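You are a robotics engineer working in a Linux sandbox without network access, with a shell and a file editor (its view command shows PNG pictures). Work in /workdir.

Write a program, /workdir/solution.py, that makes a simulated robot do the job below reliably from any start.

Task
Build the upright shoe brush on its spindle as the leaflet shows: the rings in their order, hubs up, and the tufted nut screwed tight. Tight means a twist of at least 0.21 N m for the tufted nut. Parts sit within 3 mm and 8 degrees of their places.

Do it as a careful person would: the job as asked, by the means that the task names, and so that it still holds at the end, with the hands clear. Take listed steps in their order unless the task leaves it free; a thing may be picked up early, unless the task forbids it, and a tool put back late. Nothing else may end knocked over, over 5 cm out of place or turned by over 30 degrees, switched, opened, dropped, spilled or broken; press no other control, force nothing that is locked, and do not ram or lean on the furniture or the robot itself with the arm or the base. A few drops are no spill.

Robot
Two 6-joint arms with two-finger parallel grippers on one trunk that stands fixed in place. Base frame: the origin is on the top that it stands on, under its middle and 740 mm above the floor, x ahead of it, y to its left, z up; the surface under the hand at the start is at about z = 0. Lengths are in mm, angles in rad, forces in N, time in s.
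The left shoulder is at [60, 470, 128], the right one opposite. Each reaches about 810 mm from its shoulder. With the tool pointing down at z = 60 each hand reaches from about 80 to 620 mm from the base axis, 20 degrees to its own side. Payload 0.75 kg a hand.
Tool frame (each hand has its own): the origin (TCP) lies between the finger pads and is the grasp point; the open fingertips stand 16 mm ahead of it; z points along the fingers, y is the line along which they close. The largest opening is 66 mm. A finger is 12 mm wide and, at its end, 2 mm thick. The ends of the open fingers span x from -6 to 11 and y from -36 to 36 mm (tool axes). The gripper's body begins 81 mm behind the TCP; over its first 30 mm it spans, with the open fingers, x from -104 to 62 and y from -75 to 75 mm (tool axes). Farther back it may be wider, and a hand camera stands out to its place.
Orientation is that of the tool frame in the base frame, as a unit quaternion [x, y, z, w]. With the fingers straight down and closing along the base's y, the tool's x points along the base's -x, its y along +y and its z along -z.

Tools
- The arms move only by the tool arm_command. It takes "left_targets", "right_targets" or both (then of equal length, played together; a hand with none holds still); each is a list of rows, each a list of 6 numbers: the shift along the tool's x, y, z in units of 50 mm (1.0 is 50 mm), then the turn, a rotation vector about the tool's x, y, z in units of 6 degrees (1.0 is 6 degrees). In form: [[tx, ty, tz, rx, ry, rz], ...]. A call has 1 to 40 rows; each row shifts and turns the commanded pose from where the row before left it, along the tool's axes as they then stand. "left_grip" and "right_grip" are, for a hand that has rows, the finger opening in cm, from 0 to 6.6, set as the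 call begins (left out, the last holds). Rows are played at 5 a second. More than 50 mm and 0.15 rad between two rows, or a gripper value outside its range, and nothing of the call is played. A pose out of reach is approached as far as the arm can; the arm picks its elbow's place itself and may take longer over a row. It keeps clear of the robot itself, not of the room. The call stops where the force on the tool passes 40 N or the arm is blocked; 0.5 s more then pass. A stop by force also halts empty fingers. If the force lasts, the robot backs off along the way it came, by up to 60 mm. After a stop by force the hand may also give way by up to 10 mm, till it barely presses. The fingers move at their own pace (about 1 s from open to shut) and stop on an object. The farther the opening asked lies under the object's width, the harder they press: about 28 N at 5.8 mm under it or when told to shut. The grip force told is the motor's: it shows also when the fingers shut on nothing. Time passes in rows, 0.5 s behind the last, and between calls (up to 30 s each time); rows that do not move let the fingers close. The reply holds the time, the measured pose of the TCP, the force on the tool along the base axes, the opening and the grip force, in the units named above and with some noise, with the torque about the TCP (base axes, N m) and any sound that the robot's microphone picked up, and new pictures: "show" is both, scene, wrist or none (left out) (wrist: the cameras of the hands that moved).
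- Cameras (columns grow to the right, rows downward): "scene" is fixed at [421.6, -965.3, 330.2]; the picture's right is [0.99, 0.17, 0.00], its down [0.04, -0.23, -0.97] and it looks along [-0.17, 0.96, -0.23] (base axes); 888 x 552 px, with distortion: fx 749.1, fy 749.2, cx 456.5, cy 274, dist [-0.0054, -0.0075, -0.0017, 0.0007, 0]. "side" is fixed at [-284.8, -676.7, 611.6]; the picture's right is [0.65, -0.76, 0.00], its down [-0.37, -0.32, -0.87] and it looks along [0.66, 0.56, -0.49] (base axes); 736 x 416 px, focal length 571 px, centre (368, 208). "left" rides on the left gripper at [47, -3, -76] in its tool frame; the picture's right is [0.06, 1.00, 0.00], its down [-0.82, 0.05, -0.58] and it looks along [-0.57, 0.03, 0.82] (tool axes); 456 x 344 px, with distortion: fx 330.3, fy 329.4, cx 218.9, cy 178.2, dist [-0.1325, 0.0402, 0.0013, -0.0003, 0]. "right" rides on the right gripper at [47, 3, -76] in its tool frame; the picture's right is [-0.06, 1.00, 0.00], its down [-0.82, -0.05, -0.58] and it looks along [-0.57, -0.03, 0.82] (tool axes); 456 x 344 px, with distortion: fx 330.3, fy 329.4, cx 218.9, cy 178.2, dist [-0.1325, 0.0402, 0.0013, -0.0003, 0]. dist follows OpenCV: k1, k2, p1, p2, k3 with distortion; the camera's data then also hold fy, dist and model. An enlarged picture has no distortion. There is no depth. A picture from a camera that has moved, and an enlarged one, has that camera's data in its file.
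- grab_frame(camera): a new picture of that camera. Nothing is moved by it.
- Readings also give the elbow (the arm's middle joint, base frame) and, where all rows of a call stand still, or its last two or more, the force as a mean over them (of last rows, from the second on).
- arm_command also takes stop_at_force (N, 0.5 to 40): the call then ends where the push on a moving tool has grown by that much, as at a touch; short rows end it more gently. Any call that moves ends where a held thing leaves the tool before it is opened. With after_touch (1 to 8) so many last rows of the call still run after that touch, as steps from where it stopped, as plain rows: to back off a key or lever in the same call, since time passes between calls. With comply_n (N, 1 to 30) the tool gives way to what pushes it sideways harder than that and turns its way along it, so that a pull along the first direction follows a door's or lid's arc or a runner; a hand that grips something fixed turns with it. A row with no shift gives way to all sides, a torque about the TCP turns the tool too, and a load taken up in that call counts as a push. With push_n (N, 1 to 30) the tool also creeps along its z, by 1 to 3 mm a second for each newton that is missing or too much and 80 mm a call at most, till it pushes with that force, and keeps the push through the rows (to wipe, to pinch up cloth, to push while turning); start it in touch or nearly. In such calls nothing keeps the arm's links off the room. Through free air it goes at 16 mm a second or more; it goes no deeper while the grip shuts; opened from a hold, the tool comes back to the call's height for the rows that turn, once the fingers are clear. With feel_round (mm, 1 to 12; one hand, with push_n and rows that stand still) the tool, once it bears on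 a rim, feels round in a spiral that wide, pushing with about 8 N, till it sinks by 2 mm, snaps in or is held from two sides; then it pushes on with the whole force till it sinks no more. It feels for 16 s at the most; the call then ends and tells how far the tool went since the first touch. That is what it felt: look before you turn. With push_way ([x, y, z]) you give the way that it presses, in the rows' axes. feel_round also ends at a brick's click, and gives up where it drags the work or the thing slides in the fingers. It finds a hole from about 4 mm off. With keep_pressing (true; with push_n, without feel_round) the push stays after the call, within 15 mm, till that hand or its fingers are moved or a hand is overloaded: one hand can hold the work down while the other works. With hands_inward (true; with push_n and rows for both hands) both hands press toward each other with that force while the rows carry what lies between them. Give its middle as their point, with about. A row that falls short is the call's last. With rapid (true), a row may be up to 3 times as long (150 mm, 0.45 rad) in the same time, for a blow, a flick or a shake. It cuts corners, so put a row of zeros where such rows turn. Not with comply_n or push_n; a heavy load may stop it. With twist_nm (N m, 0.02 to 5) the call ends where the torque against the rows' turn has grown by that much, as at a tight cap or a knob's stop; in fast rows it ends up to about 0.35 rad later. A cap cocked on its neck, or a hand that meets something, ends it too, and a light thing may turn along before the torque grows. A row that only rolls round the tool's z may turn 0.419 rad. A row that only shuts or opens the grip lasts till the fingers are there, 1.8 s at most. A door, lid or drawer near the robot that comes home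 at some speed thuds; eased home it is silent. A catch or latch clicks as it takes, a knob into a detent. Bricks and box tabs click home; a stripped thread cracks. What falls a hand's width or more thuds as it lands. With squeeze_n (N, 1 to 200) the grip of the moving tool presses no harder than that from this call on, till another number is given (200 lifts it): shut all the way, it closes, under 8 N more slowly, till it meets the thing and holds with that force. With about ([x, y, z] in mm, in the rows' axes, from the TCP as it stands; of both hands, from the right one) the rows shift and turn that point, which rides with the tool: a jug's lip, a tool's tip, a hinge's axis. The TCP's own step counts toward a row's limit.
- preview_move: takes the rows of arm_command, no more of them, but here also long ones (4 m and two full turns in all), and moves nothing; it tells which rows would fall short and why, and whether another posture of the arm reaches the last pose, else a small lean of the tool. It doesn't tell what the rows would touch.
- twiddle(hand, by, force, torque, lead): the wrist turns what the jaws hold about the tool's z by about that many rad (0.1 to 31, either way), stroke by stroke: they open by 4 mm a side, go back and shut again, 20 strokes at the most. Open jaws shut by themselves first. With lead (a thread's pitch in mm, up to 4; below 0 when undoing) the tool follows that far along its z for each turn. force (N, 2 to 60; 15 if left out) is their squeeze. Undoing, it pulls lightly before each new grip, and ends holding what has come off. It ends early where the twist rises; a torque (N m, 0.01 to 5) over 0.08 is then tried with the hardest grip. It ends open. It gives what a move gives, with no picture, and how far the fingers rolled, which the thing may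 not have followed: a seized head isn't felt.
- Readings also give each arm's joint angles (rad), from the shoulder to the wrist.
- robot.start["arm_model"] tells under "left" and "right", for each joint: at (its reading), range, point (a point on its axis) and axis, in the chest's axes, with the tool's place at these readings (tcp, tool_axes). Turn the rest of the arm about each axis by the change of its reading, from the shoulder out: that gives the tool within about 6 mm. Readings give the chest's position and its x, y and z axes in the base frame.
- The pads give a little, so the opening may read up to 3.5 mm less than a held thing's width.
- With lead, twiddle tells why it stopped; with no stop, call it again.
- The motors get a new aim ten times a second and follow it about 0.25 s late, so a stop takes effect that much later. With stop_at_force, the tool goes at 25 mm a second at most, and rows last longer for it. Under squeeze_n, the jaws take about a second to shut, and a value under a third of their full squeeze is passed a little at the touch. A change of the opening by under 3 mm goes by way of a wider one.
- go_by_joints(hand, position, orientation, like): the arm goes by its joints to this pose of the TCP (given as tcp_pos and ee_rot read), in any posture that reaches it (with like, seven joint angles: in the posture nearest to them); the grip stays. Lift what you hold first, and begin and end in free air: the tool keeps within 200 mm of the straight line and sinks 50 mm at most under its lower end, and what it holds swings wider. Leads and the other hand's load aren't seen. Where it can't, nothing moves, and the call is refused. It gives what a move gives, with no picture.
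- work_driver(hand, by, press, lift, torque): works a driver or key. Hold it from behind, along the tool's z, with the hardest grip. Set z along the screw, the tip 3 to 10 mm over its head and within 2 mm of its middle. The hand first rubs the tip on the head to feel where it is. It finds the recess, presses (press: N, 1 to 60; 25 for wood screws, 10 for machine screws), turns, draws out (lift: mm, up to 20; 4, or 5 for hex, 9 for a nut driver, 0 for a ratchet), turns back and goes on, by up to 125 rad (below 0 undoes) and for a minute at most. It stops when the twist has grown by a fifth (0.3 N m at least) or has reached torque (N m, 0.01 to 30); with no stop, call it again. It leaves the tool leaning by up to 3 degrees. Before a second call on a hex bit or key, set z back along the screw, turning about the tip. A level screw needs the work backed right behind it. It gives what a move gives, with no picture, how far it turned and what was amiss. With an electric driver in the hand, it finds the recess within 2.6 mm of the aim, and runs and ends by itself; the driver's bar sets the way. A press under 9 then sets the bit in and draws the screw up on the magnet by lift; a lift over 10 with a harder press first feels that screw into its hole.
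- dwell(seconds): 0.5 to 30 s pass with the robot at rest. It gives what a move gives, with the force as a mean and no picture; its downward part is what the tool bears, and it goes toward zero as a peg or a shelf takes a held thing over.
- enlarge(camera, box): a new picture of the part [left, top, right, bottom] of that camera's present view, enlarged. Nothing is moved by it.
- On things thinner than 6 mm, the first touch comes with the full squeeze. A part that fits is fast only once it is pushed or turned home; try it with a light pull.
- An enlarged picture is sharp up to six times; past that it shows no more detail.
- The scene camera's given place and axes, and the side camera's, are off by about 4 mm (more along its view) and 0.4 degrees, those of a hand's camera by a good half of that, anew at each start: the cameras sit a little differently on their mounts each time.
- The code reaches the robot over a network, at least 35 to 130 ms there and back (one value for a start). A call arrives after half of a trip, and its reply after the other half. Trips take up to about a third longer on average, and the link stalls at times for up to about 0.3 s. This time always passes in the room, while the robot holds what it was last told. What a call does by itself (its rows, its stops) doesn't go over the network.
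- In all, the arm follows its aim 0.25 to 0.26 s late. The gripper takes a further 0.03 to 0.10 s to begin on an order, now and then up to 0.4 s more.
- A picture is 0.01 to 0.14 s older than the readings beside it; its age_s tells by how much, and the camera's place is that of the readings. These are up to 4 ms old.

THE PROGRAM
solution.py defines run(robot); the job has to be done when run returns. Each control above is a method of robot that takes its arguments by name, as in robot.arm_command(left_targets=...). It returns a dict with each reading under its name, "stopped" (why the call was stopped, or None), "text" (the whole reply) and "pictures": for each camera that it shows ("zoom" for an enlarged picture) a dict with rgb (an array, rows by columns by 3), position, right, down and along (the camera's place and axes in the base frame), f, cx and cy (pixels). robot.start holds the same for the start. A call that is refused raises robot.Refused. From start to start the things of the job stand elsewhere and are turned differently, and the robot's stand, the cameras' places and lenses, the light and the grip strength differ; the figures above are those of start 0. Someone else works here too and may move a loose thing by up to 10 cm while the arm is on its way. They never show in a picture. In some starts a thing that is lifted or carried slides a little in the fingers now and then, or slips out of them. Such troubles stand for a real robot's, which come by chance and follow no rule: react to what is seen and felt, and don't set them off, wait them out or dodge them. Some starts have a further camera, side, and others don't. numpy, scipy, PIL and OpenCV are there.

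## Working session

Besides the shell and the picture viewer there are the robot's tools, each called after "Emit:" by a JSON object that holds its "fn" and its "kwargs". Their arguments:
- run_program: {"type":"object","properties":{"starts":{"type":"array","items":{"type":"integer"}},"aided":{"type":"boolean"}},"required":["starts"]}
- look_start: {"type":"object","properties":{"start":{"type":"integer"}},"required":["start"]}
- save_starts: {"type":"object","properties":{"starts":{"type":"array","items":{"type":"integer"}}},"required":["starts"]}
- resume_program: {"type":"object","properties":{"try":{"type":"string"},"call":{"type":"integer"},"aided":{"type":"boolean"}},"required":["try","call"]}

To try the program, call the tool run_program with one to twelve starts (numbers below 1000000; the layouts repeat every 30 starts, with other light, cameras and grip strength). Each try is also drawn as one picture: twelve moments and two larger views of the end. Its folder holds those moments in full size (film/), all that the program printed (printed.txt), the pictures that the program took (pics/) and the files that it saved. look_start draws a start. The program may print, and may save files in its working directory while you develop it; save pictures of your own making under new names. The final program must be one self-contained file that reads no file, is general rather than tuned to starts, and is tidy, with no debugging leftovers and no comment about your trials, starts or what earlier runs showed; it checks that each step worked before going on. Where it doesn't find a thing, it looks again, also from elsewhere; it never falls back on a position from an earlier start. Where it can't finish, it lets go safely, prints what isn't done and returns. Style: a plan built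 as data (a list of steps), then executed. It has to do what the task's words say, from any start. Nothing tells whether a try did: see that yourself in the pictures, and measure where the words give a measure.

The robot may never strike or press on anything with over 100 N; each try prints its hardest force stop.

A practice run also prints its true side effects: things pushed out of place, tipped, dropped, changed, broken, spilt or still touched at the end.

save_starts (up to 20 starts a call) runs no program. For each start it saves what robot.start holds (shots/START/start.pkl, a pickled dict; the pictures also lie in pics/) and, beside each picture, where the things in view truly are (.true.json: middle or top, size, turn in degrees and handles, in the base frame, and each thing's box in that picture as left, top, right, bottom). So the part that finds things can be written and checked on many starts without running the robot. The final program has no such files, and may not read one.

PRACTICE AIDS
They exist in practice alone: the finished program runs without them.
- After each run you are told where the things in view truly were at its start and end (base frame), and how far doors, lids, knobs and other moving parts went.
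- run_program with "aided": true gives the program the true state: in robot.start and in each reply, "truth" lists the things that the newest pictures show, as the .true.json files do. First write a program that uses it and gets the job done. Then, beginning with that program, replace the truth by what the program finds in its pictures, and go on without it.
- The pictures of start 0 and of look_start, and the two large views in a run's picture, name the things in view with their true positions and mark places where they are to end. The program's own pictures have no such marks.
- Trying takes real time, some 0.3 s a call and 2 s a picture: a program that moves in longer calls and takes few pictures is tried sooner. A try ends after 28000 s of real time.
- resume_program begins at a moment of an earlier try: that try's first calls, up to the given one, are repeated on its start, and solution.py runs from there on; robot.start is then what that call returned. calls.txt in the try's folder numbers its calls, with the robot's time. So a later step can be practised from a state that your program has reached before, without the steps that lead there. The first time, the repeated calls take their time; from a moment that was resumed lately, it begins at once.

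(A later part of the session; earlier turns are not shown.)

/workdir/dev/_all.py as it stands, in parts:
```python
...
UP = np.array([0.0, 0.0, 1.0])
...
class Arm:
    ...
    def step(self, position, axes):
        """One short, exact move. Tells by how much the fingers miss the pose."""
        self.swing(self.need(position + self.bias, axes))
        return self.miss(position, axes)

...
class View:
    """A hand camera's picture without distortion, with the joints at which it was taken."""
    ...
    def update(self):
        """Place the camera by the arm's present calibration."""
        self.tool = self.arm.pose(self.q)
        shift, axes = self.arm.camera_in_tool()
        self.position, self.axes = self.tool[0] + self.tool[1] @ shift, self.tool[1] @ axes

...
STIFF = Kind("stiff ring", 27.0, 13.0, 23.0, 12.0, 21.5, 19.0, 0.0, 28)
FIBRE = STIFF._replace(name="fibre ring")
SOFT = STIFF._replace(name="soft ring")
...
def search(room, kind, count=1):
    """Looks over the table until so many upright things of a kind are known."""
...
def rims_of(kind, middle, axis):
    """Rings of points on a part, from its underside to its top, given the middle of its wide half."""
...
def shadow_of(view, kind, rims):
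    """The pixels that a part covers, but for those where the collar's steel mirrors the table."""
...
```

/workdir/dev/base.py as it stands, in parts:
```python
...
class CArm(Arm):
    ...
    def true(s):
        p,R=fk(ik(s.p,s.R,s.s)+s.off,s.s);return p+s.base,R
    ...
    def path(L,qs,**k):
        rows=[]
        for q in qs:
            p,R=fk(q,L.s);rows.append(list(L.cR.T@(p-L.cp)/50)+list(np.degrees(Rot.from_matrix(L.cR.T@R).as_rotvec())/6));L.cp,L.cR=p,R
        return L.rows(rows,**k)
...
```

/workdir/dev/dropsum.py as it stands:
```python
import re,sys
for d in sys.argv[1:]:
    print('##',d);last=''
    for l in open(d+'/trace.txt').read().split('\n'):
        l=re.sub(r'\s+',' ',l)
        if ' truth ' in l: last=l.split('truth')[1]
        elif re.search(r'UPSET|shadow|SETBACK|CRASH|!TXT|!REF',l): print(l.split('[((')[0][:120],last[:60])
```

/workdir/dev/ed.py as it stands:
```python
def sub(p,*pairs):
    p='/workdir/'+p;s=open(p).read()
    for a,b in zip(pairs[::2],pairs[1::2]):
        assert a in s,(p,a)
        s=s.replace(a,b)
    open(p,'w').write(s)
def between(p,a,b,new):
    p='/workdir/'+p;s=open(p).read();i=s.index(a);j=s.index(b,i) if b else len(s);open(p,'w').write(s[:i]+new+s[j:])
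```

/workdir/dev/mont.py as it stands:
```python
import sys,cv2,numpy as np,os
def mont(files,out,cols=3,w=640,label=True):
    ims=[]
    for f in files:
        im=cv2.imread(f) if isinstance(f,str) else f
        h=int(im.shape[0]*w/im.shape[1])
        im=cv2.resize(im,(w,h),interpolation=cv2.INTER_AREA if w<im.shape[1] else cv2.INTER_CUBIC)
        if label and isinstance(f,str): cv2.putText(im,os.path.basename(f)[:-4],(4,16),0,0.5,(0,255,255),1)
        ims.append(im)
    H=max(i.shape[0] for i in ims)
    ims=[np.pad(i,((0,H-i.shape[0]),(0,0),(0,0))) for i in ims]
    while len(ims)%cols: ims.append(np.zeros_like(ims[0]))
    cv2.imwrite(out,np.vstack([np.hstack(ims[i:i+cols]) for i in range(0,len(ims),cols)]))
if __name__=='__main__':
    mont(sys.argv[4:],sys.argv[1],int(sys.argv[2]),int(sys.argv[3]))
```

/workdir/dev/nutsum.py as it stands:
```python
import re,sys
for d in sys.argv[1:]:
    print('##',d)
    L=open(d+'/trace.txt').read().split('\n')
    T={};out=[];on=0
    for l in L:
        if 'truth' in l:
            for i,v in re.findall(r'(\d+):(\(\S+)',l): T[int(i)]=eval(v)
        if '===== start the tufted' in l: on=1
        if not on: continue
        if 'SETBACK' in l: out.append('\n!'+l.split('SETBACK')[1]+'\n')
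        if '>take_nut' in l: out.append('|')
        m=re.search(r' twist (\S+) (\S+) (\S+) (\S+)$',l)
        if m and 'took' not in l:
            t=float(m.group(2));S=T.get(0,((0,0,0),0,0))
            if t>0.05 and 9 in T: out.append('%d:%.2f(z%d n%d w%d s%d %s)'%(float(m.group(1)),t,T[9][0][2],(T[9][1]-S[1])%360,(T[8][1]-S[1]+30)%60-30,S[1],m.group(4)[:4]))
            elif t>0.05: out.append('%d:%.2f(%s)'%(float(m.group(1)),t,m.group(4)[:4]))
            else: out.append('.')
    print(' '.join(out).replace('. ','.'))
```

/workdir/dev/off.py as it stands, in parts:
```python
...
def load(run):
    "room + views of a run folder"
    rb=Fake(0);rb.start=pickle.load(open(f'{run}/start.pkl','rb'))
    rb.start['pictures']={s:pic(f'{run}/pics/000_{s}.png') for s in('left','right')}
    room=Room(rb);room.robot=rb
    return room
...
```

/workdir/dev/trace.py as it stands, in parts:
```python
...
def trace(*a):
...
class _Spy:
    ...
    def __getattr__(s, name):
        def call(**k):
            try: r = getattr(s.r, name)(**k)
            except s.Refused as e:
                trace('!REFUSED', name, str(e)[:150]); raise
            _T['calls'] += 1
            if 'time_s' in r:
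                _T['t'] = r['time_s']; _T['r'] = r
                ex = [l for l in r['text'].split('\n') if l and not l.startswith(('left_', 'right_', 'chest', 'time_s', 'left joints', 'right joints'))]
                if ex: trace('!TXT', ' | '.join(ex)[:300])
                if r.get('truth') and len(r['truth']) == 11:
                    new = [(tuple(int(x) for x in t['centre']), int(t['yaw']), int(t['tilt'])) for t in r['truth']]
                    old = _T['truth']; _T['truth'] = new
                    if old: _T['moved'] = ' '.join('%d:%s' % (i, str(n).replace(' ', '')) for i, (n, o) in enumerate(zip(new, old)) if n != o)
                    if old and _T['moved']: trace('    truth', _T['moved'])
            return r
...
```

Emit:
{"fn": "run_program", "kwargs": {"starts": [8,1,3,5,11,13,21,25], "aided": true}}

```text
start 8: the program ran to its end; ended at 808 s after 598 calls; force stops 0; side effects: none; picture: runs/030_start8/film.png
truly, at the start (base frame, mm): brush spindle middle [109.0, 278.0, 100.0], turned -147.0 degrees; drive collar middle [144.0, -207.0, 7.0], turned 149.0 degrees; stiff brush ring middle [253.0, -338.0, 12.0], turned -54.0 degrees; fibre brush ring middle [281.0, 45.0, 12.0], turned -16.0 degrees; stiff brush ring middle [298.0, 142.0, 12.0], turned 161.0 degrees; soft brush ring middle [103.0, -29.0, 12.0], turned -166.0 degrees; fibre brush ring middle [119.0, -316.0, 12.0], turned -162.0 degrees; soft brush ring middle [334.0, 265.0, 12.0], turned -65.0 degrees; clamp washer middle [218.0, -88.0, 6.0], turned 25.0 degrees; tufted nut middle [43.0, -223.0, 16.0], turned 151.0 degrees; leaflet middle [427.0, -275.0, 133.0], turned -95.0 degrees
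truly, at the end (base frame, mm): brush spindle middle [120.0, 214.0, 100.0], turned -157.0 degrees; drive collar middle [120.0, 214.0, 33.0], turned -158.0 degrees; stiff brush ring middle [120.0, 215.0, 51.0], turned -157.0 degrees; fibre brush ring middle [120.0, 214.0, 143.0], turned 142.0 degrees; stiff brush ring middle [120.0, 214.0, 97.0], turned 143.0 degrees; soft brush ring middle [120.0, 214.0, 166.0], turned 144.0 degrees; fibre brush ring middle [120.0, 214.0, 74.0], turned 26.0 degrees; soft brush ring middle [120.0, 214.0, 120.0], turned -98.0 degrees; clamp washer middle [120.0, 214.0, 183.0], turned 83.0 degrees; tufted nut middle [120.0, 214.0, 204.0], turned 40.0 degrees; leaflet middle [427.0, -275.0, 133.0], turned -95.0 degrees
put on the stiff ring: the stiff ring is not where it was seen
put on the fibre ring: the fibre ring slipped out of the fingers
put on the fibre ring: the left arm has no free way
put on the soft ring: the soft ring slipped out of the fingers
the tufted nut took a twist of 0.37 N m after 6.1 turns

start 1: the program ran to its end; ended at 825 s after 582 calls; force stops 0; side effects: none; picture: runs/030_start1/film.png
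truly, at the start (base frame, mm): brush spindle middle [264.0, 87.0, 100.0], turned -87.0 degrees; drive collar middle [120.0, -140.0, 7.0], turned -120.0 degrees; stiff brush ring middle [198.0, -181.0, 12.0], turned 8.0 degrees; fibre brush ring middle [92.0, -14.0, 12.0], turned 94.0 degrees; stiff brush ring middle [126.0, 98.0, 12.0], turned -60.0 degrees; soft brush ring middle [-80.0, -93.0, 12.0], turned 89.0 degrees; fibre brush ring middle [126.0, -267.0, 12.0], turned -165.0 degrees; soft brush ring middle [182.0, 360.0, 12.0], turned 36.0 degrees; clamp washer middle [84.0, 224.0, 6.0], turned -151.0 degrees; tufted nut middle [176.0, -354.0, 16.0], turned -75.0 degrees; leaflet middle [391.0, -249.0, 133.0], turned -100.0 degrees
truly, at the end (base frame, mm): brush spindle middle [243.0, 127.0, 100.0], turned -87.0 degrees; drive collar middle [243.0, 126.0, 33.0], turned -87.0 degrees; stiff brush ring middle [243.0, 126.0, 97.0], turned -28.0 degrees; fibre brush ring middle [243.0, 126.0, 143.0], turned 152.0 degrees; stiff brush ring middle [243.0, 127.0, 51.0], turned -27.0 degrees; soft brush ring middle [243.0, 127.0, 166.0], turned -28.0 degrees; fibre brush ring middle [243.0, 126.0, 74.0], turned 152.0 degrees; soft brush ring middle [243.0, 126.0, 120.0], turned -88.0 degrees; clamp washer middle [242.0, 127.0, 183.0], turned -88.0 degrees; tufted nut middle [243.0, 127.0, 204.0], turned -60.0 degrees; leaflet middle [391.0, -249.0, 133.0], turned -100.0 degrees
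put on the drive collar: the drive collar slipped out of the fingers
put on the soft ring: the soft ring slipped out of the fingers
put on the soft ring: the left arm has no free way
the tufted nut took a twist of 0.35 N m after 6.1 turns

start 3: the program ran to its end; ended at 1090 s after 734 calls; force stops 0; side effects: none; picture: runs/030_start3/film.png
truly, at the start (base frame, mm): brush spindle middle [233.0, -27.0, 100.0], turned -85.0 degrees; drive collar middle [215.0, -207.0, 7.0], turned -3.0 degrees; stiff brush ring middle [140.0, -160.0, 12.0], turned -90.0 degrees; fibre brush ring middle [230.0, 152.0, 12.0], turned 178.0 degrees; stiff brush ring middle [329.0, 253.0, 12.0], turned -100.0 degrees; soft brush ring middle [24.0, -187.0, 12.0], turned 69.0 degrees; fibre brush ring middle [77.0, 74.0, 12.0], turned -99.0 degrees; soft brush ring middle [98.0, -70.0, 12.0], turned -88.0 degrees; clamp washer middle [380.0, 145.0, 6.0], turned 90.0 degrees; tufted nut middle [22.0, 212.0, 16.0], turned 102.0 degrees; leaflet middle [437.0, -258.0, 133.0], turned -98.0 degrees
truly, at the end (base frame, mm): brush spindle middle [225.0, -76.0, 100.0], turned -97.0 degrees; drive collar middle [226.0, -75.0, 33.0], turned 143.0 degrees; stiff brush ring middle [226.0, -76.0, 97.0], turned 143.0 degrees; fibre brush ring middle [226.0, -76.0, 74.0], turned -96.0 degrees; stiff brush ring middle [225.0, -76.0, 51.0], turned 85.0 degrees; soft brush ring middle [226.0, -76.0, 166.0], turned -37.0 degrees; fibre brush ring middle [225.0, -76.0, 143.0], turned -37.0 degrees; soft brush ring middle [226.0, -76.0, 120.0], turned -97.0 degrees; clamp washer middle [225.0, -76.0, 183.0], turned -158.0 degrees; tufted nut middle [225.0, -76.0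, 204.0], turned 35.0 degrees; leaflet middle [437.0, -258.0, 133.0], turned -98.0 degrees
put on the stiff ring: the stiff ring slipped out of the fingers
put on the stiff ring: the fingers shut to 0.0 mm on the stiff ring
put on the stiff ring: the fingers shut to 0.0 mm on the stiff ring
put on the stiff ring: the fingers shut to 0.0 mm on the stiff ring
put on the stiff ring: the fingers shut to 0.0 mm on the stiff ring
put on the stiff ring: the fingers shut to 0.0 mm on the stiff ring
put on the stiff ring: the fingers shut to 0.0 mm on the stiff ring
put on the clamp washer: the clamp washer slipped out of the fingers
the tufted nut took a twist of 0.35 N m after 6.1 turns

start 5: the program ran to its end; ended at 838 s after 566 calls; force stops 0; side effects: none; picture: runs/030_start5/film.png
truly, at the start (base frame, mm): brush spindle middle [170.0, 100.0, 100.0], turned 22.0 degrees; drive collar middle [296.0, -161.0, 7.0], turned 122.0 degrees; stiff brush ring middle [221.0, -336.0, 12.0], turned -16.0 degrees; fibre brush ring middle [170.0, -26.0, 12.0], turned -78.0 degrees; stiff brush ring middle [283.0, 367.0, 12.0], turned 112.0 degrees; soft brush ring middle [97.0, -292.0, 12.0], turned 142.0 degrees; fibre brush ring middle [190.0, -147.0, 12.0], turned 70.0 degrees; soft brush ring middle [390.0, 174.0, 12.0], turned 108.0 degrees; clamp washer middle [428.0, 281.0, 6.0], turned -47.0 degrees; tufted nut middle [299.0, 54.0, 16.0], turned 12.0 degrees; leaflet middle [478.0, -235.0, 133.0], turned -97.0 degrees
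truly, at the end (base frame, mm): brush spindle middle [152.0, 142.0, 100.0], turned 16.0 degrees; drive collar middle [152.0, 141.0, 33.0], turned 16.0 degrees; stiff brush ring middle [152.0, 142.0, 97.0], turned 138.0 degrees; fibre brush ring middle [152.0, 142.0, 74.0], turned -166.0 degrees; stiff brush ring middle [152.0, 142.0, 51.0], turned 19.0 degrees; soft brush ring middle [152.0, 142.0, 166.0], turned -101.0 degrees; fibre brush ring middle [152.0, 142.0, 143.0], turned -164.0 degrees; soft brush ring middle [152.0, 141.0, 120.0], turned 14.0 degrees; clamp washer middle [152.0, 141.0, 183.0], turned -165.0 degrees; tufted nut middle [152.0, 142.0, 204.0], turned 140.0 degrees; leaflet middle [478.0, -235.0, 133.0], turned -97.0 degrees
put on the drive collar: the drive collar slipped out of the fingers
put on the fibre ring: the fibre ring is not where it was seen
put on the clamp washer: the clamp washer slipped out of the fingers
the tufted nut took a twist of 0.34 N m after 6.1 turns

start 11: the program ran to its end; ended at 744 s after 531 calls; force stops 0; side effects: none; picture: runs/030_start11/film.png
truly, at the start (base frame, mm): brush spindle middle [368.0, 65.0, 100.0], turned -90.0 degrees; drive collar middle [222.0, 147.0, 7.0], turned -147.0 degrees; stiff brush ring middle [411.0, -220.0, 12.0], turned -126.0 degrees; fibre brush ring middle [343.0, 257.0, 12.0], turned 15.0 degrees; stiff brush ring middle [462.0, 422.0, 12.0], turned -62.0 degrees; soft brush ring middle [307.0, -255.0, 12.0], turned 135.0 degrees; fibre brush ring middle [247.0, -90.0, 12.0], turned 73.0 degrees; soft brush ring middle [427.0, 284.0, 12.0], turned -99.0 degrees; clamp washer middle [398.0, -87.0, 6.0], turned 96.0 degrees; tufted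 nut middle [233.0, 10.0, 16.0], turned -149.0 degrees; leaflet middle [598.0, -198.0, 133.0], turned -100.0 degrees
truly, at the end (base frame, mm): brush spindle middle [339.0, 99.0, 100.0], turned -92.0 degrees; drive collar middle [340.0, 99.0, 33.0], turned 148.0 degrees; stiff brush ring middle [339.0, 100.0, 51.0], turned -153.0 degrees; fibre brush ring middle [340.0, 99.0, 74.0], turned -151.0 degrees; stiff brush ring middle [340.0, 99.0, 97.0], turned 148.0 degrees; soft brush ring middle [339.0, 99.0, 166.0], turned 147.0 degrees; fibre brush ring middle [340.0, 100.0, 143.0], turned 88.0 degrees; soft brush ring middle [340.0, 99.0, 120.0], turned 148.0 degrees; clamp washer middle [339.0, 99.0, 183.0], turned -94.0 degrees; tufted nut middle [339.0, 99.0, 204.0], turned 164.0 degrees; leaflet middle [598.0, -198.0, 133.0], turned -100.0 degrees
put on the fibre ring: the fibre ring slipped out of the fingers
put on the soft ring: the soft ring slipped out of the fingers
the tufted nut took a twist of 0.34 N m after 6.1 turns

start 13: the program ran to its end; ended at 336 s after 170 calls; force stops 0; side effects: none; picture: runs/030_start13/film.png
truly, at the start (base frame, mm): brush spindle middle [272.0, 55.0, 100.0], turned -97.0 degrees; drive collar middle [350.0, 194.0, 7.0], turned -169.0 degrees; stiff brush ring middle [169.0, -116.0, 12.0], turned -155.0 degrees; fibre brush ring middle [435.0, 112.0, 12.0], turned 142.0 degrees; stiff brush ring middle [453.0, 317.0, 12.0], turned 112.0 degrees; soft brush ring middle [252.0, -70.0, 12.0], turned -80.0 degrees; fibre brush ring middle [62.0, -137.0, 12.0], turned -136.0 degrees; soft brush ring middle [153.0, 90.0, 12.0], turned 99.0 degrees; clamp washer middle [136.0,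 280.0, 6.0], turned -107.0 degrees; tufted nut middle [236.0, 170.0, 16.0], turned -54.0 degrees; leaflet middle [482.0, -188.0, 133.0], turned -99.0 degrees
truly, at the end (base frame, mm): brush spindle middle [272.0, 55.0, 100.0], turned -97.0 degrees; drive collar middle [402.0, 12.0, 19.0], turned -49.0 degrees; stiff brush ring middle [169.0, -116.0, 12.0], turned -155.0 degrees; fibre brush ring middle [435.0, 112.0, 12.0], turned 142.0 degrees; stiff brush ring middle [453.0, 317.0, 12.0], turned 112.0 degrees; soft brush ring middle [252.0, -70.0, 12.0], turned -80.0 degrees; fibre brush ring middle [62.0, -137.0, 12.0], turned -136.0 degrees; soft brush ring middle [153.0, 90.0, 12.0], turned 99.0 degrees; clamp washer middle [136.0, 280.0, 6.0], turned -107.0 degrees; tufted nut middle [236.0, 170.0, 16.0], turned -54.0 degrees; teal t-shirt middle [258.0, -824.0, 2.0], its own corners (two of the hem, then the upper outer ends) [[92.0, -1055.0, 2.0], [425.0, -1055.0, 2.0], [511.0, -709.0, 3.0], [6.0, -709.0, 3.0]], the middle of its top edge [258.0, -621.0, 2.0], 100% lying open
put on the drive collar: the drive collar slipped out of the fingers
CRASH ~~~~~~~~~~~~~~~~~~^^^^^^^^^^^^^^^^^^^^^^^^^^^^^^^^^^^^^^^^^^^^^^^^^^^^^^^^^^^^^^^
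  File "solution.py", line 1756, in call
    new = [(tuple(int(x) for x in t['centre']), int(t['yaw']), int(t['tilt'])) for t in r['truth']]
                                                    ~^^^^^^^
KeyError: 'yaw'

start 21: the program ran to its end; ended at 765 s after 590 calls; force stops 0; side effects: none; picture: runs/030_start21/film.png
truly, at the start (base frame, mm): brush spindle middle [288.0, -77.0, 100.0], turned 93.0 degrees; drive collar middle [130.0, -102.0, 7.0], turned 143.0 degrees; stiff brush ring middle [341.0, -336.0, 12.0], turned -88.0 degrees; fibre brush ring middle [363.0, 74.0, 12.0], turned -109.0 degrees; stiff brush ring middle [152.0, 229.0, 12.0], turned -15.0 degrees; soft brush ring middle [447.0, -7.0, 12.0], turned -94.0 degrees; fibre brush ring middle [261.0, -277.0, 12.0], turned -21.0 degrees; soft brush ring middle [307.0, 161.0, 12.0], turned -14.0 degrees; clamp washer middle [259.0, -176.0, 6.0], turned -24.0 degrees; tufted nut middle [54.0, -206.0, 16.0], turned 44.0 degrees; leaflet middle [531.0, -303.0, 133.0], turned -99.0 degrees
truly, at the end (base frame, mm): brush spindle middle [268.0, -115.0, 100.0], turned 91.0 degrees; drive collar middle [268.0, -115.0, 33.0], turned 31.0 degrees; stiff brush ring middle [268.0, -115.0, 51.0], turned 32.0 degrees; fibre brush ring middle [268.0, -115.0, 143.0], turned -150.0 degrees; stiff brush ring middle [268.0, -115.0, 97.0], turned -34.0 degrees; soft brush ring middle [268.0, -115.0, 120.0], turned -32.0 degrees; fibre brush ring middle [268.0, -115.0, 74.0], turned 91.0 degrees; soft brush ring middle [268.0, -115.0, 166.0], turned 149.0 degrees; clamp washer middle [268.0, -115.0, 183.0], turned -31.0 degrees; tufted nut middle [268.0, -115.0, 204.0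], turned 44.0 degrees; leaflet middle [531.0, -303.0, 133.0], turned -99.0 degrees
put on the fibre ring: the fibre ring slipped out of the fingers
put on the soft ring: the soft ring slipped out of the fingers
the tufted nut took a twist of 0.38 N m after 6.7 turns

start 25: the program ran to its end; ended at 479 s after 321 calls; force stops 0; side effects: ub ring1 is still touched; picture: runs/030_start25/film.png
truly, at the start (base frame, mm): brush spindle middle [179.0, -2.0, 100.0], turned -161.0 degrees; drive collar middle [362.0, 167.0, 7.0], turned -53.0 degrees; stiff brush ring middle [300.0, -230.0, 12.0], turned 112.0 degrees; fibre brush ring middle [148.0, 208.0, 12.0], turned -162.0 degrees; stiff brush ring middle [247.0, 204.0, 12.0], turned 82.0 degrees; soft brush ring middle [324.0, 82.0, 12.0], turned 168.0 degrees; fibre brush ring middle [167.0, -127.0, 12.0], turned 85.0 degrees; soft brush ring middle [271.0, 291.0, 12.0], turned -90.0 degrees; clamp washer middle [78.0, 181.0, 6.0], turned 99.0 degrees; tufted nut middle [447.0, 194.0, 16.0], turned 136.0 degrees; leaflet middle [504.0, -222.0, 133.0], turned -104.0 degrees
truly, at the end (base frame, mm): brush spindle middle [180.0, -54.0, 100.0], turned -161.0 degrees; drive collar middle [180.0, -53.0, 33.0], turned 79.0 degrees; stiff brush ring middle [181.0, -54.0, 98.0], turned -101.0 degrees; fibre brush ring middle [-47.0, -394.0, 27.0], turned -33.0 degrees; stiff brush ring middle [180.0, -54.0, 52.0], turned -41.0 degrees; soft brush ring middle [324.0, 82.0, 12.0], turned 168.0 degrees; fibre brush ring middle [181.0, -54.0, 75.0], turned 21.0 degrees; soft brush ring middle [181.0, -54.0, 121.0], turned 19.0 degrees; clamp washer middle [78.0, 181.0, 6.0], turned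 99.0 degrees; tufted nut middle [447.0, 194.0, 16.0], turned 136.0 degrees; teal t-shirt middle [308.0, -824.0, 2.0], its own corners (two of the hem, then the upper outer ends) [[141.0, -1055.0, 2.0], [474.0, -1055.0, 2.0], [560.0, -709.0, 3.0], [56.0, -709.0, 3.0]], the middle of its top edge [308.0, -621.0, 2.0], 100% lying open
put on the fibre ring: the fibre ring slipped out of the fingers
CRASH ~~~~~~~~~~~~~~~~~~^^^^^^^^^^^^^^^^^^^^^^^^^^^^^^^^^^^^^^^^^^^^^^^^^^^^^^^^^^^^^^^
  File "solution.py", line 1756, in call
    new = [(tuple(int(x) for x in t['centre']), int(t['yaw']), int(t['tilt'])) for t in r['truth']]
                                                    ~^^^^^^^
KeyError: 'yaw'
```

```bash
cd /workdir; python - <<'E'
import sys; sys.path.insert(0,'dev')
from ed import *
sub('dev/trace.py',"if r.get('truth') and len(r['truth']) == 11:","tr = [t for t in r.get('truth') or [] if any(w in str(t.get('name')) for w in ('spindle', 'collar', 'brush ring', 'washer', 'tufted'))]\n                if len(tr) == 10:","for t in r['truth']]\n","for t in tr]\n")
E
python -c "
import json;print(json.load(open('shots/0/pics/000_scene.true.json'))['things'][0])"; python dev/dropsum.py runs/030_start* | cut -c1-150; python dev/nutsum.py runs/030_start21
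```

```text
{'name': 'brush spindle', 'centre': [419.0, 84.0, 100.0], 'size': [116.0, 116.0, 199.0], 'yaw': 6.0, 'tilt': 0, 'foot_top_z': [0.0, 199.0], 'box': [535, 191, 616, 342]}
## runs/030_start1
 72.1 #52 !TXT heard: thud  1:((257,102,226),-147,1)
 73.5 #53 UPSET drive collar 18.00  1:((395,498,7),29,180)
 76.3 #55 !SETBACK the drive collar slipped out of the fingers  1:((395,498,7),29,180)
 109.0 #71 shadow drive collar [-40. 169.9 34.1] [-0.77 0.63 -0.09] 0.00 f009  1:((395,498,7),29,180)
 129.7 #81 shadow drive collar [261.4 49.6 19.3] [-0.18 0.73 -0.66] 0.31 f010  1:((395,498,7),29,180)
 212.0 #118 shadow drive collar [390.7 499. 7. ] [ 0. 0. -1.] 0.93 f011  1:((395,498,7),29,180)
 458.5 #313 UPSET soft ring 2.00  7:((264,87,121),-86,0)
 460.8 #315 !SETBACK the soft ring slipped out of the fingers  7:((264,87,121),-86,0)
 505.6 #352 UPSET slide 395.46  3:((263,87,144),153,0)
 539.4 #374 !SETBACK the left arm has no free way  2:((244,126,98),-26,0) 3:((244,126,144),154,0) 4:((244,126,
## runs/030_start11
 220.1 #158 !TXT heard: thud | stopped in row 11 (left hand): the held thing left the tool; the commanded pose is now th  6:((247,-89,53),73,1)
 227.6 #164 UPSET fibre ring 45.00  6:((306,-1,12),89,0)
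 231.0 #166 !SETBACK the fibre ring slipped out of the fingers  6:((306,-1,12),89,0)
 259.5 #183 shadow fibre ring [307. 2.9 8.2] [ 0.01 -0.06 1. ] 0.92 f026  6:((306,-1,12),89,0)
 424.5 #315 UPSET slide 471.92  6:((368,65,144),90,0)
 516.7 #370 UPSET soft ring 2.00  2:((343,100,51),-149,0) 3:((343,100,74),-147,0) 4:((343,100
 519.3 #372 !SETBACK the soft ring slipped out of the fingers  2:((343,100,51),-149,0) 3:((343,100,74),-147,0) 4:((343,100
## runs/030_start13
 81.6 #54 !TXT heard: thud  1:((270,74,228),-97,0)
 83.0 #55 UPSET drive collar 18.00  1:((402,12,19),-49,90)
 85.7 #57 !SETBACK the drive collar slipped out of the fingers  1:((402,12,19),-49,90)
 104.2 #70 shadow drive collar [393.8 14. 19.6] [-0.64 -0.77 -0. ] 0.48 f009  1:((402,12,19),-49,90)
 110.5 #74 shadow drive collar [508.7 77.8 20.7] [ 0.89 0.12 -0.44] 0.00 f010  1:((402,12,19),-49,90)
 123.3 #80 shadow drive collar [393.2 14.8 19.6] [0.6 0.8 0. ] 0.51 f011  1:((402,12,19),-49,90)
 143.6 #90 shadow drive collar [508.5 -95.1 15.7] [-0.04 -0.49 -0.87] 0.00 f012  1:((402,12,19),-49,90)
 153.1 #94 shadow drive collar [531.7 293.5 20.4] [-0.86 -0.03 0.51] 0.00 f013  1:((402,12,19),-49,90)
 193.5 #110 shadow drive collar [303.4 46.4 32. ] [-0.62 0.17 -0.77] 0.44 f014  1:((402,12,19),-49,90)
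 228.8 #123 shadow drive collar [ 159.9 -115.1 18.8] [-0.54 -0.46 -0.71] 0.00 f015  1:((402,12,19),-49,90)
 260.6 #140 shadow drive collar [ 23. 189.1 17.8] [-0.36 0.52 -0.77] 0.00 f016  1:((402,12,19),-49,90)
 283.9 #149 shadow drive collar [582.1 602.7 17. ] [0.29 0.5 0.82] 0.00 f017  1:((402,12,19),-49,90)
 316.7 #163 shadow drive collar [ 53. -135.1 17.1] [0.59 0. 0.81] 0.00 f018  1:((402,12,19),-49,90)
 331.2 #169 shadow drive collar [ 261.3 -575.3 7. ] [ 0. -0. -1.] 0.51 f019  1:((402,12,19),-49,90)
 336.1 #170 !CRASH Traceback (most recent call last):  1:((402,12,19),-49,90)
## runs/030_start21
 1.8 #1 !TXT left hand out of reach, approached as far as the arm can: row 6 (row 6: joint 5 at its end (1 is at the sho 
 152.5 #120 !TXT heard: thud  3:((259,-79,233),-145,0)
 153.7 #121 UPSET fibre ring 30.00  3:((163,-140,12),-141,0)
 156.4 #123 !SETBACK the fibre ring slipped out of the fingers  3:((163,-140,12),-141,0)
 179.8 #138 shadow fibre ring [ 163.8 -145.1 7.1] [ 0. -0.02 1. ] 0.93 f023  3:((163,-140,12),-141,0)
 353.5 #263 UPSET soft ring 18.00  7:((373,-293,12),67,0)
 356.2 #265 !SETBACK the soft ring slipped out of the fingers  7:((373,-293,12),67,0)
 388.5 #286 shadow soft ring [ 372. -298.8 7. ] [-0.01 -0.01 1. ] 0.90 f050  7:((373,-293,12),67,0)
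 568.2 #433 UPSET slide 415.69  8:((288,-77,183),-26,0)
## runs/030_start25
 234.4 #183 UPSET slide 446.92  2:((179,-2,98),-102,0)
 348.1 #259 !TXT heard: thud  3:((152,-46,228),-42,4)
 349.4 #260 UPSET fibre ring 30.00  3:((-48,-394,27),-19,91)
 352.5 #262 !SETBACK the fibre ring slipped out of the fingers  3:((-48,-394,27),-24,91)
 385.5 #280 shadow fibre ring [205. -53.2 40.7] [-0.35 -0.94 -0.02] 0.00 f048  3:((-48,-394,27),-27,91)
 407.2 #288 shadow fibre ring [ 25.5 135.2 19.1] [-0.09 -0.26 -0.96] 0.18 f049  3:((-48,-394,27),-27,91)
 479.3 #321 !CRASH Traceback (most recent call last):  3:((-47,-394,27),-32,92)
## runs/030_start3
 210.0 #157 !TXT heard: thud  2:((189,-28,232),-145,0)
 211.2 #158 UPSET stiff ring 45.00  2:((100,-28,14),-22,165) 7:((97,-73,12),-87,0)
 214.1 #160 !SETBACK the stiff ring slipped out of the fingers  2:((100,-28,14),-22,165) 7:((97,-73,12),-87,0)
 243.4 #175 shadow stiff ring [233. -24. 40.9] [-0.56 0.72 0.41] 0.00 f030  2:((100,-28,14),-22,165) 7:((97,-73,12),-87,0)
 264.6 #183 shadow stiff ring [ 89.4 -23.7 15.6] [-0.13 0.33 0.93] 0.94 f031  2:((100,-28,14),-22,165) 7:((97,-73,12),-87,0)
 274.1 #187 !REFUSED go_by_joints it found no way there; nothing moved  2:((100,-28,14),-22,165) 7:((97,-73,12),-87,0)
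 275.0 #188 !TXT right hand out of reach, approached as far as the arm can: row 1 (row 1: the arm would meet the robot's  2:((100,-28,14),-22,165) 7:(
 305.0 #206 shadow stiff ring [ 140.1 -159.3 8.9] [-0.05 -0.08 1. ] 0.86 f032  2:((148,-163,12),44,177)
 319.3 #214 !SETBACK the fingers shut to 0.0 mm on the stiff ring  2:((145,-154,12),45,180)
 350.2 #230 shadow stiff ring [ 140.5 -166. 10.6] [ 0.14 -0.08 0.99] 0.87 f038  2:((148,-169,12),41,180)
 364.3 #238 !SETBACK the fingers shut to 0.0 mm on the stiff ring  2:((146,-160,12),41,180)
 394.5 #254 shadow stiff ring [ 139.8 -150.4 9.3] [-0.01 -0.11 0.99] 0.87 f044  2:((148,-154,12),44,180)
 408.5 #262 !SETBACK the fingers shut to 0.0 mm on the stiff ring  2:((145,-146,12),44,180)
 439.1 #278 shadow stiff ring [ 138. -140.6 10.7] [ 0.13 -0.09 0.99] 0.87 f050  2:((146,-144,12),44,180)
 453.3 #286 !SETBACK the fingers shut to 0.0 mm on the stiff ring  2:((143,-135,12),45,180)
 484.2 #302 shadow stiff ring [ 135.1 -123.8 10.1] [ 0.12 -0.08 0.99] 0.87 f056  2:((143,-127,12),45,180)
 500.6 #310 !SETBACK the fingers shut to 0.0 mm on the stiff ring  2:((141,-118,12),45,180)
 531.6 #326 shadow stiff ring [ 132.6 -112.9 9.2] [-0.09 -0.04 0.99] 0.86 f062  2:((142,-117,12),45,180)
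 545.7 #338 !SETBACK the fingers shut to 0.0 mm on the stiff ring  2:((146,-105,12),44,179)
 574.5 #354 shadow stiff ring [ 140.3 -100.2 16.5] [-0. -0. -1.] 0.85 f068  2:((150,-104,12),43,180)
 618.0 #376 shadow stiff ring [ 182.7 -213. 6.5] [ 0. -0. 1.] 0.85 f069  2:((190,-217,12),-132,0)
 690.0 #441 UPSET slide 440.19  7:((233,-27,121),-85,0)
 827.3 #547 !TXT heard: thud  8:((210,-40,226),-87,0)
 828.5 #548 UPSET clamp washer 30.00  6:((221,-68,143),-26,0) 8:((203,5,6),-117,0)
 831.6 #550 !SETBACK the clamp washer slipped out of the fingers  6:((221,-68,143),-26,0) 8:((203,5,6),-117,0)
 856.7 #565 shadow clamp washer [193.8 7.7 7.8] [ 0.15 -0. 0.99] 0.72 f108  6:((221,-68,143),-26,0) 8:((203,5,6),-117,0)
## runs/030_start5
 75.4 #51 !TXT heard: thud  1:((196,89,228),-38,0)
 76.8 #52 UPSET drive collar 30.00  1:((303,-173,19),-74,90)
 79.4 #54 !SETBACK the drive collar slipped out of the fingers  1:((303,-173,19),-74,90)
 112.2 #70 shadow drive collar [165.4 57.5 20.4] [-0.26 0.82 -0.51] 0.00 f009  1:((303,-173,19),-74,90)
 135.0 #78 shadow drive collar [164.3 -6.4 19.7] [ 0.71 -0.32 -0.62] 0.00 f010  1:((303,-173,19),-74,90)
 167.2 #89 shadow drive collar [192.2 57.4 20.6] [ 0.87 -0.17 -0.46] 0.33 f011  1:((303,-173,19),-74,90)
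 221.3 #112 shadow drive collar [ 297.7 -172.7 19.8] [ 0.96 0.28 -0.03] 0.89 f012  1:((303,-173,19),-74,90)
 262.1 #134 shadow drive collar [282.4 -41.3 7.7] [ 0.02 -0.03 -1. ] 0.92 f013  1:((287,-41,7),-75,0)
 364.4 #206 !SETBACK the fibre ring is not where it was seen  6:((165,-188,12),64,0)
 395.4 #222 shadow fibre ring [ 130.9 -231.2 7.8] [-0.01 -0.05 1. ] 0.91 f032  6:((138,-232,12),64,0)
 653.5 #429 UPSET clamp washer 2.00  5:((169,100,166),-95,0) 8:((170,100,183),-159,0)
 655.9 #431 !SETBACK the clamp washer slipped out of the fingers  5:((169,100,166),-95,0) 8:((170,100,183),-159,0)
 662.2 #436 UPSET slide 346.35  5:((169,100,166),-95,0) 8:((170,100,183),-159,0)
## runs/030_start8
 138.0 #91 !SETBACK the stiff ring is not where it was seen  4:((309,124,12),162,0)
 163.0 #105 shadow stiff ring [336.9 79.5 6.6] [ 0. -0. 1.] 0.85 f016  4:((338,77,12),163,0)
 258.7 #176 !TXT heard: thud  3:((134,225,229),29,5)
 260.2 #177 UPSET fibre ring 18.00  3:((195,403,12),-178,0)
 262.8 #179 !SETBACK the fibre ring slipped out of the fingers  3:((195,403,12),-178,0)
 291.8 #196 !SETBACK the left arm has no free way  3:((195,403,12),-178,0)
 324.2 #214 shadow fibre ring [123.3 210.6 40.5] [ 0.74 -0.46 -0.48] 0.00 f036  3:((195,403,12),-178,0)
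 331.9 #218 shadow fibre ring [192.7 404.9 8. ] [-0.04 -0.04 1. ] 0.91 f037  3:((195,403,12),-178,0)
 407.2 #272 UPSET slide 290.00  6:((125,210,75),34,0)
 536.6 #393 !TXT heard: thud  5:((145,250,232),150,0)
 537.8 #394 UPSET soft ring 45.00  5:((212,357,12),149,0) 7:((125,209,121),-90,0)
 540.6 #396 !SETBACK the soft ring slipped out of the fingers  5:((212,357,12),149,0) 7:((125,209,121),-90,0)
 566.8 #411 shadow soft ring [209.9 358.3 8.4] [0.07 0.01 1. ] 0.89 f075  5:((212,357,12),149,0) 7:((125,209,121),-90,0)
## runs/030_start21
| .| .| .| .| .| .................................| ......2378:0.08(z204 n350 w-1 s91 28.1) 2381:0.11(z204 n347 w-1 s91 28.1) 2383:0.13(z204 n344 w-1 s91 28.1) 2386:0.14(z204 n341 w-2 s91 28.1) 2390:0.11(z204 n338 w-2 s91 28.1) 2393:0.13(z204 n335 w-2 s91 28.1) 2396:0.18(z204 n332 w-2 s91 28.1) 2399:0.18(z204 n329 w-2 s91 28.1) 2401:0.23(z204 n326 w-2 s91 28.1) 2404:0.22(z204 n323 w-2 s91 28.1) 2407:0.28(z204 n320 w-2 s91 28.1) 2410:0.32(z204 n317 w-2 s91 28.1) 2413:0.41(z204 n315 w-2 s91 28.1) 2416:0.42(z204 n313 w-2 s91 28.1)
```

```bash
cd /workdir
python dev/mont.py view/a.png 1 1100 runs/030_start3/f031* runs/030_start3/f032* runs/030_start3/f050* runs/030_start3/f068* runs/030_start13/f009*; python dev/mont.py view/b.png 3 400 runs/030_start3/f03[567]*; ls runs/030_start3/f03*
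```

```text
runs/030_start3/f030_shadow_175.jpg
runs/030_start3/f031_shadow_183.jpg
runs/030_start3/f032_shadow_206.jpg
runs/030_start3/f033_inspect_part_208.jpg
runs/030_start3/f034_inspect_part_210.jpg
runs/030_start3/f035_view_base_218.jpg
runs/030_start3/f036_view_base_220.jpg
runs/030_start3/f037_view_from_above_222.jpg
runs/030_start3/f038_shadow_230.jpg
runs/030_start3/f039_inspect_part_232.jpg
```

View /workdir/view/a.png

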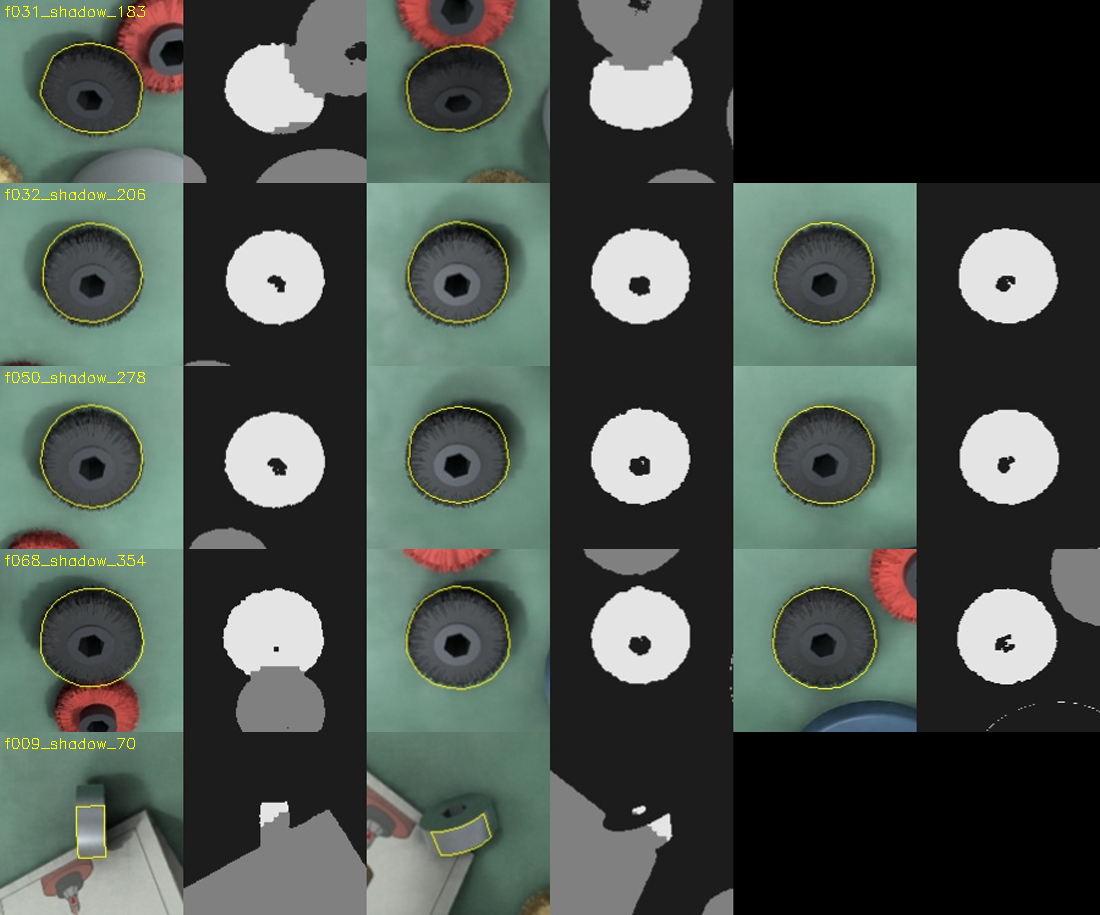

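```bash
cd /workdir/dev; cat > t_sh2.py <<'E'
from off import *
def cases(kinds):
  for f in sorted(glob.glob('/workdir/runs/0[23]*/sh*.pkl')):
    name,mid,ax,vs,masks,T=pickle.load(open(f,'rb'));kind=[k for k in K if k.name==name][0];views=[]
    if kind not in kinds or not T: continue
    for d in vs: v=View.__new__(View);v.__dict__.update(d);views.append(v)
    t=min([t for t,k in zip(T,K) if k is kind],key=lambda t:norm(t[0]-mid))
    if norm(t[0]-mid)<25: yield f[14:],kind,mid,views,list(np.float32(masks)),t
if __name__=='__main__':
  out={}
  for f,kind,mid,views,masks,t in cases((STIFF,FIBRE,SOFT)):
    if 5<t[2]<175: continue
    def mis(x): return -sum(np.sum(m[shadow_of(v,kind,rims_of(kind,x,UP)[:4])>0]) for v,m in zip(views,masks))
    x=minimize(mis,mid,method='Nelder-Mead',options=dict(initial_simplex=np.vstack([mid,mid+4*np.eye(3)]),maxfev=150)).x
    out.setdefault((kind.name,t[2]>90),[]).append('%.1f/%d'%(x[2],len(views)))
  for k in out:print(k,*out[k])
E
python t_sh2.py
```

```text
('stiff ring', False) 4.4/3 4.0/3 5.1/3 3.9/3 4.7/3 4.8/3 61.7/3 2.5/3 4.7/3
('fibre ring', False) 8.9/3 8.6/3 8.7/3 7.8/3 8.9/2 7.5/3 8.1/3 8.7/3 7.8/3 8.7/3 9.6/2
('soft ring', False) 9.9/3 9.9/3 8.6/3 10.1/3 8.2/3 9.7/3 7.5/3 10.0/3
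('stiff ring', True) 10.6/3 10.7/3 10.6/3 10.5/3 11.0/3 10.7/3 10.7/3
```

```bash
cd /workdir; cat > dev/moves.py <<'E'
import re,sys,glob,numpy as np
for f in sorted(sum([glob.glob(a+'/trace.txt') for a in sys.argv[1:]],[])):
    L=open(f).read().split('\n');ctx=[];last=None;out=[]
    for l in L:
        m=re.search(r'>(\w+)',l)
        if m: ctx.append(m.group(1))
        if '=====' in l: step=l.split('=====')[1].strip()
        m=re.search(r'truth.* 0:\(\((-?\d+),(-?\d+),(\d+)\)',l)
        if m:
            p=np.array([int(m.group(1)),int(m.group(2))])
            if last is None:
                import pickle;t=pickle.load(open(f[:-9]+'start.pkl','rb'))['truth'][0];last=np.array(t['centre'][:2])
            if np.linalg.norm(p-last)>9 and ctx and ctx[-1] not in('slide_spindle',): out.append('t%s %s %s d=%d'%(l.split()[0],step[:22],ctx[-2:],np.linalg.norm(p-last)))
            last=p
    if out:print(f[5:-10],out)
E
python dev/moves.py 'runs/02[3-9]*' 'runs/03*'; cat runs/02[3-9]*/printed.txt runs/03*/printed.txt | grep -E "not where|does not show under|slid|not turned" | sed 's/.*: //' | sort | uniq -c
```

```text
024_start1 ["t50.6 make the spindle ready ['view_from_aside', 'view_from_above'] d=65", "t52.4 make the spindle ready ['let_go', 'view_from_aside'] d=29"]
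024_start12 ["t49.3 make the spindle ready ['view_from_aside'] d=61"]
024_start7 ["t87.9 make the spindle ready ['view_from_aside', 'view_from_above'] d=51"]
026_start14 ["t53.0 make the spindle ready ['view_from_aside', 'view_from_above'] d=69", "t55.2 make the spindle ready ['let_go', 'view_from_aside'] d=10"]
026_start17 ["t533.0 screw the tufted nut t ['take_nut', 'take_nut'] d=12"]
      4 the drive collar is not where it was seen
      3 the fibre ring is not where it was seen
      4 the spindle is not where it was seen
      1 the spindle's tip does not show under the tufted nut
      2 the stiff ring is not where it was seen
      2 the tufted nut is not turned as it was seen
      1 the tufted nut is not where it was seen
```

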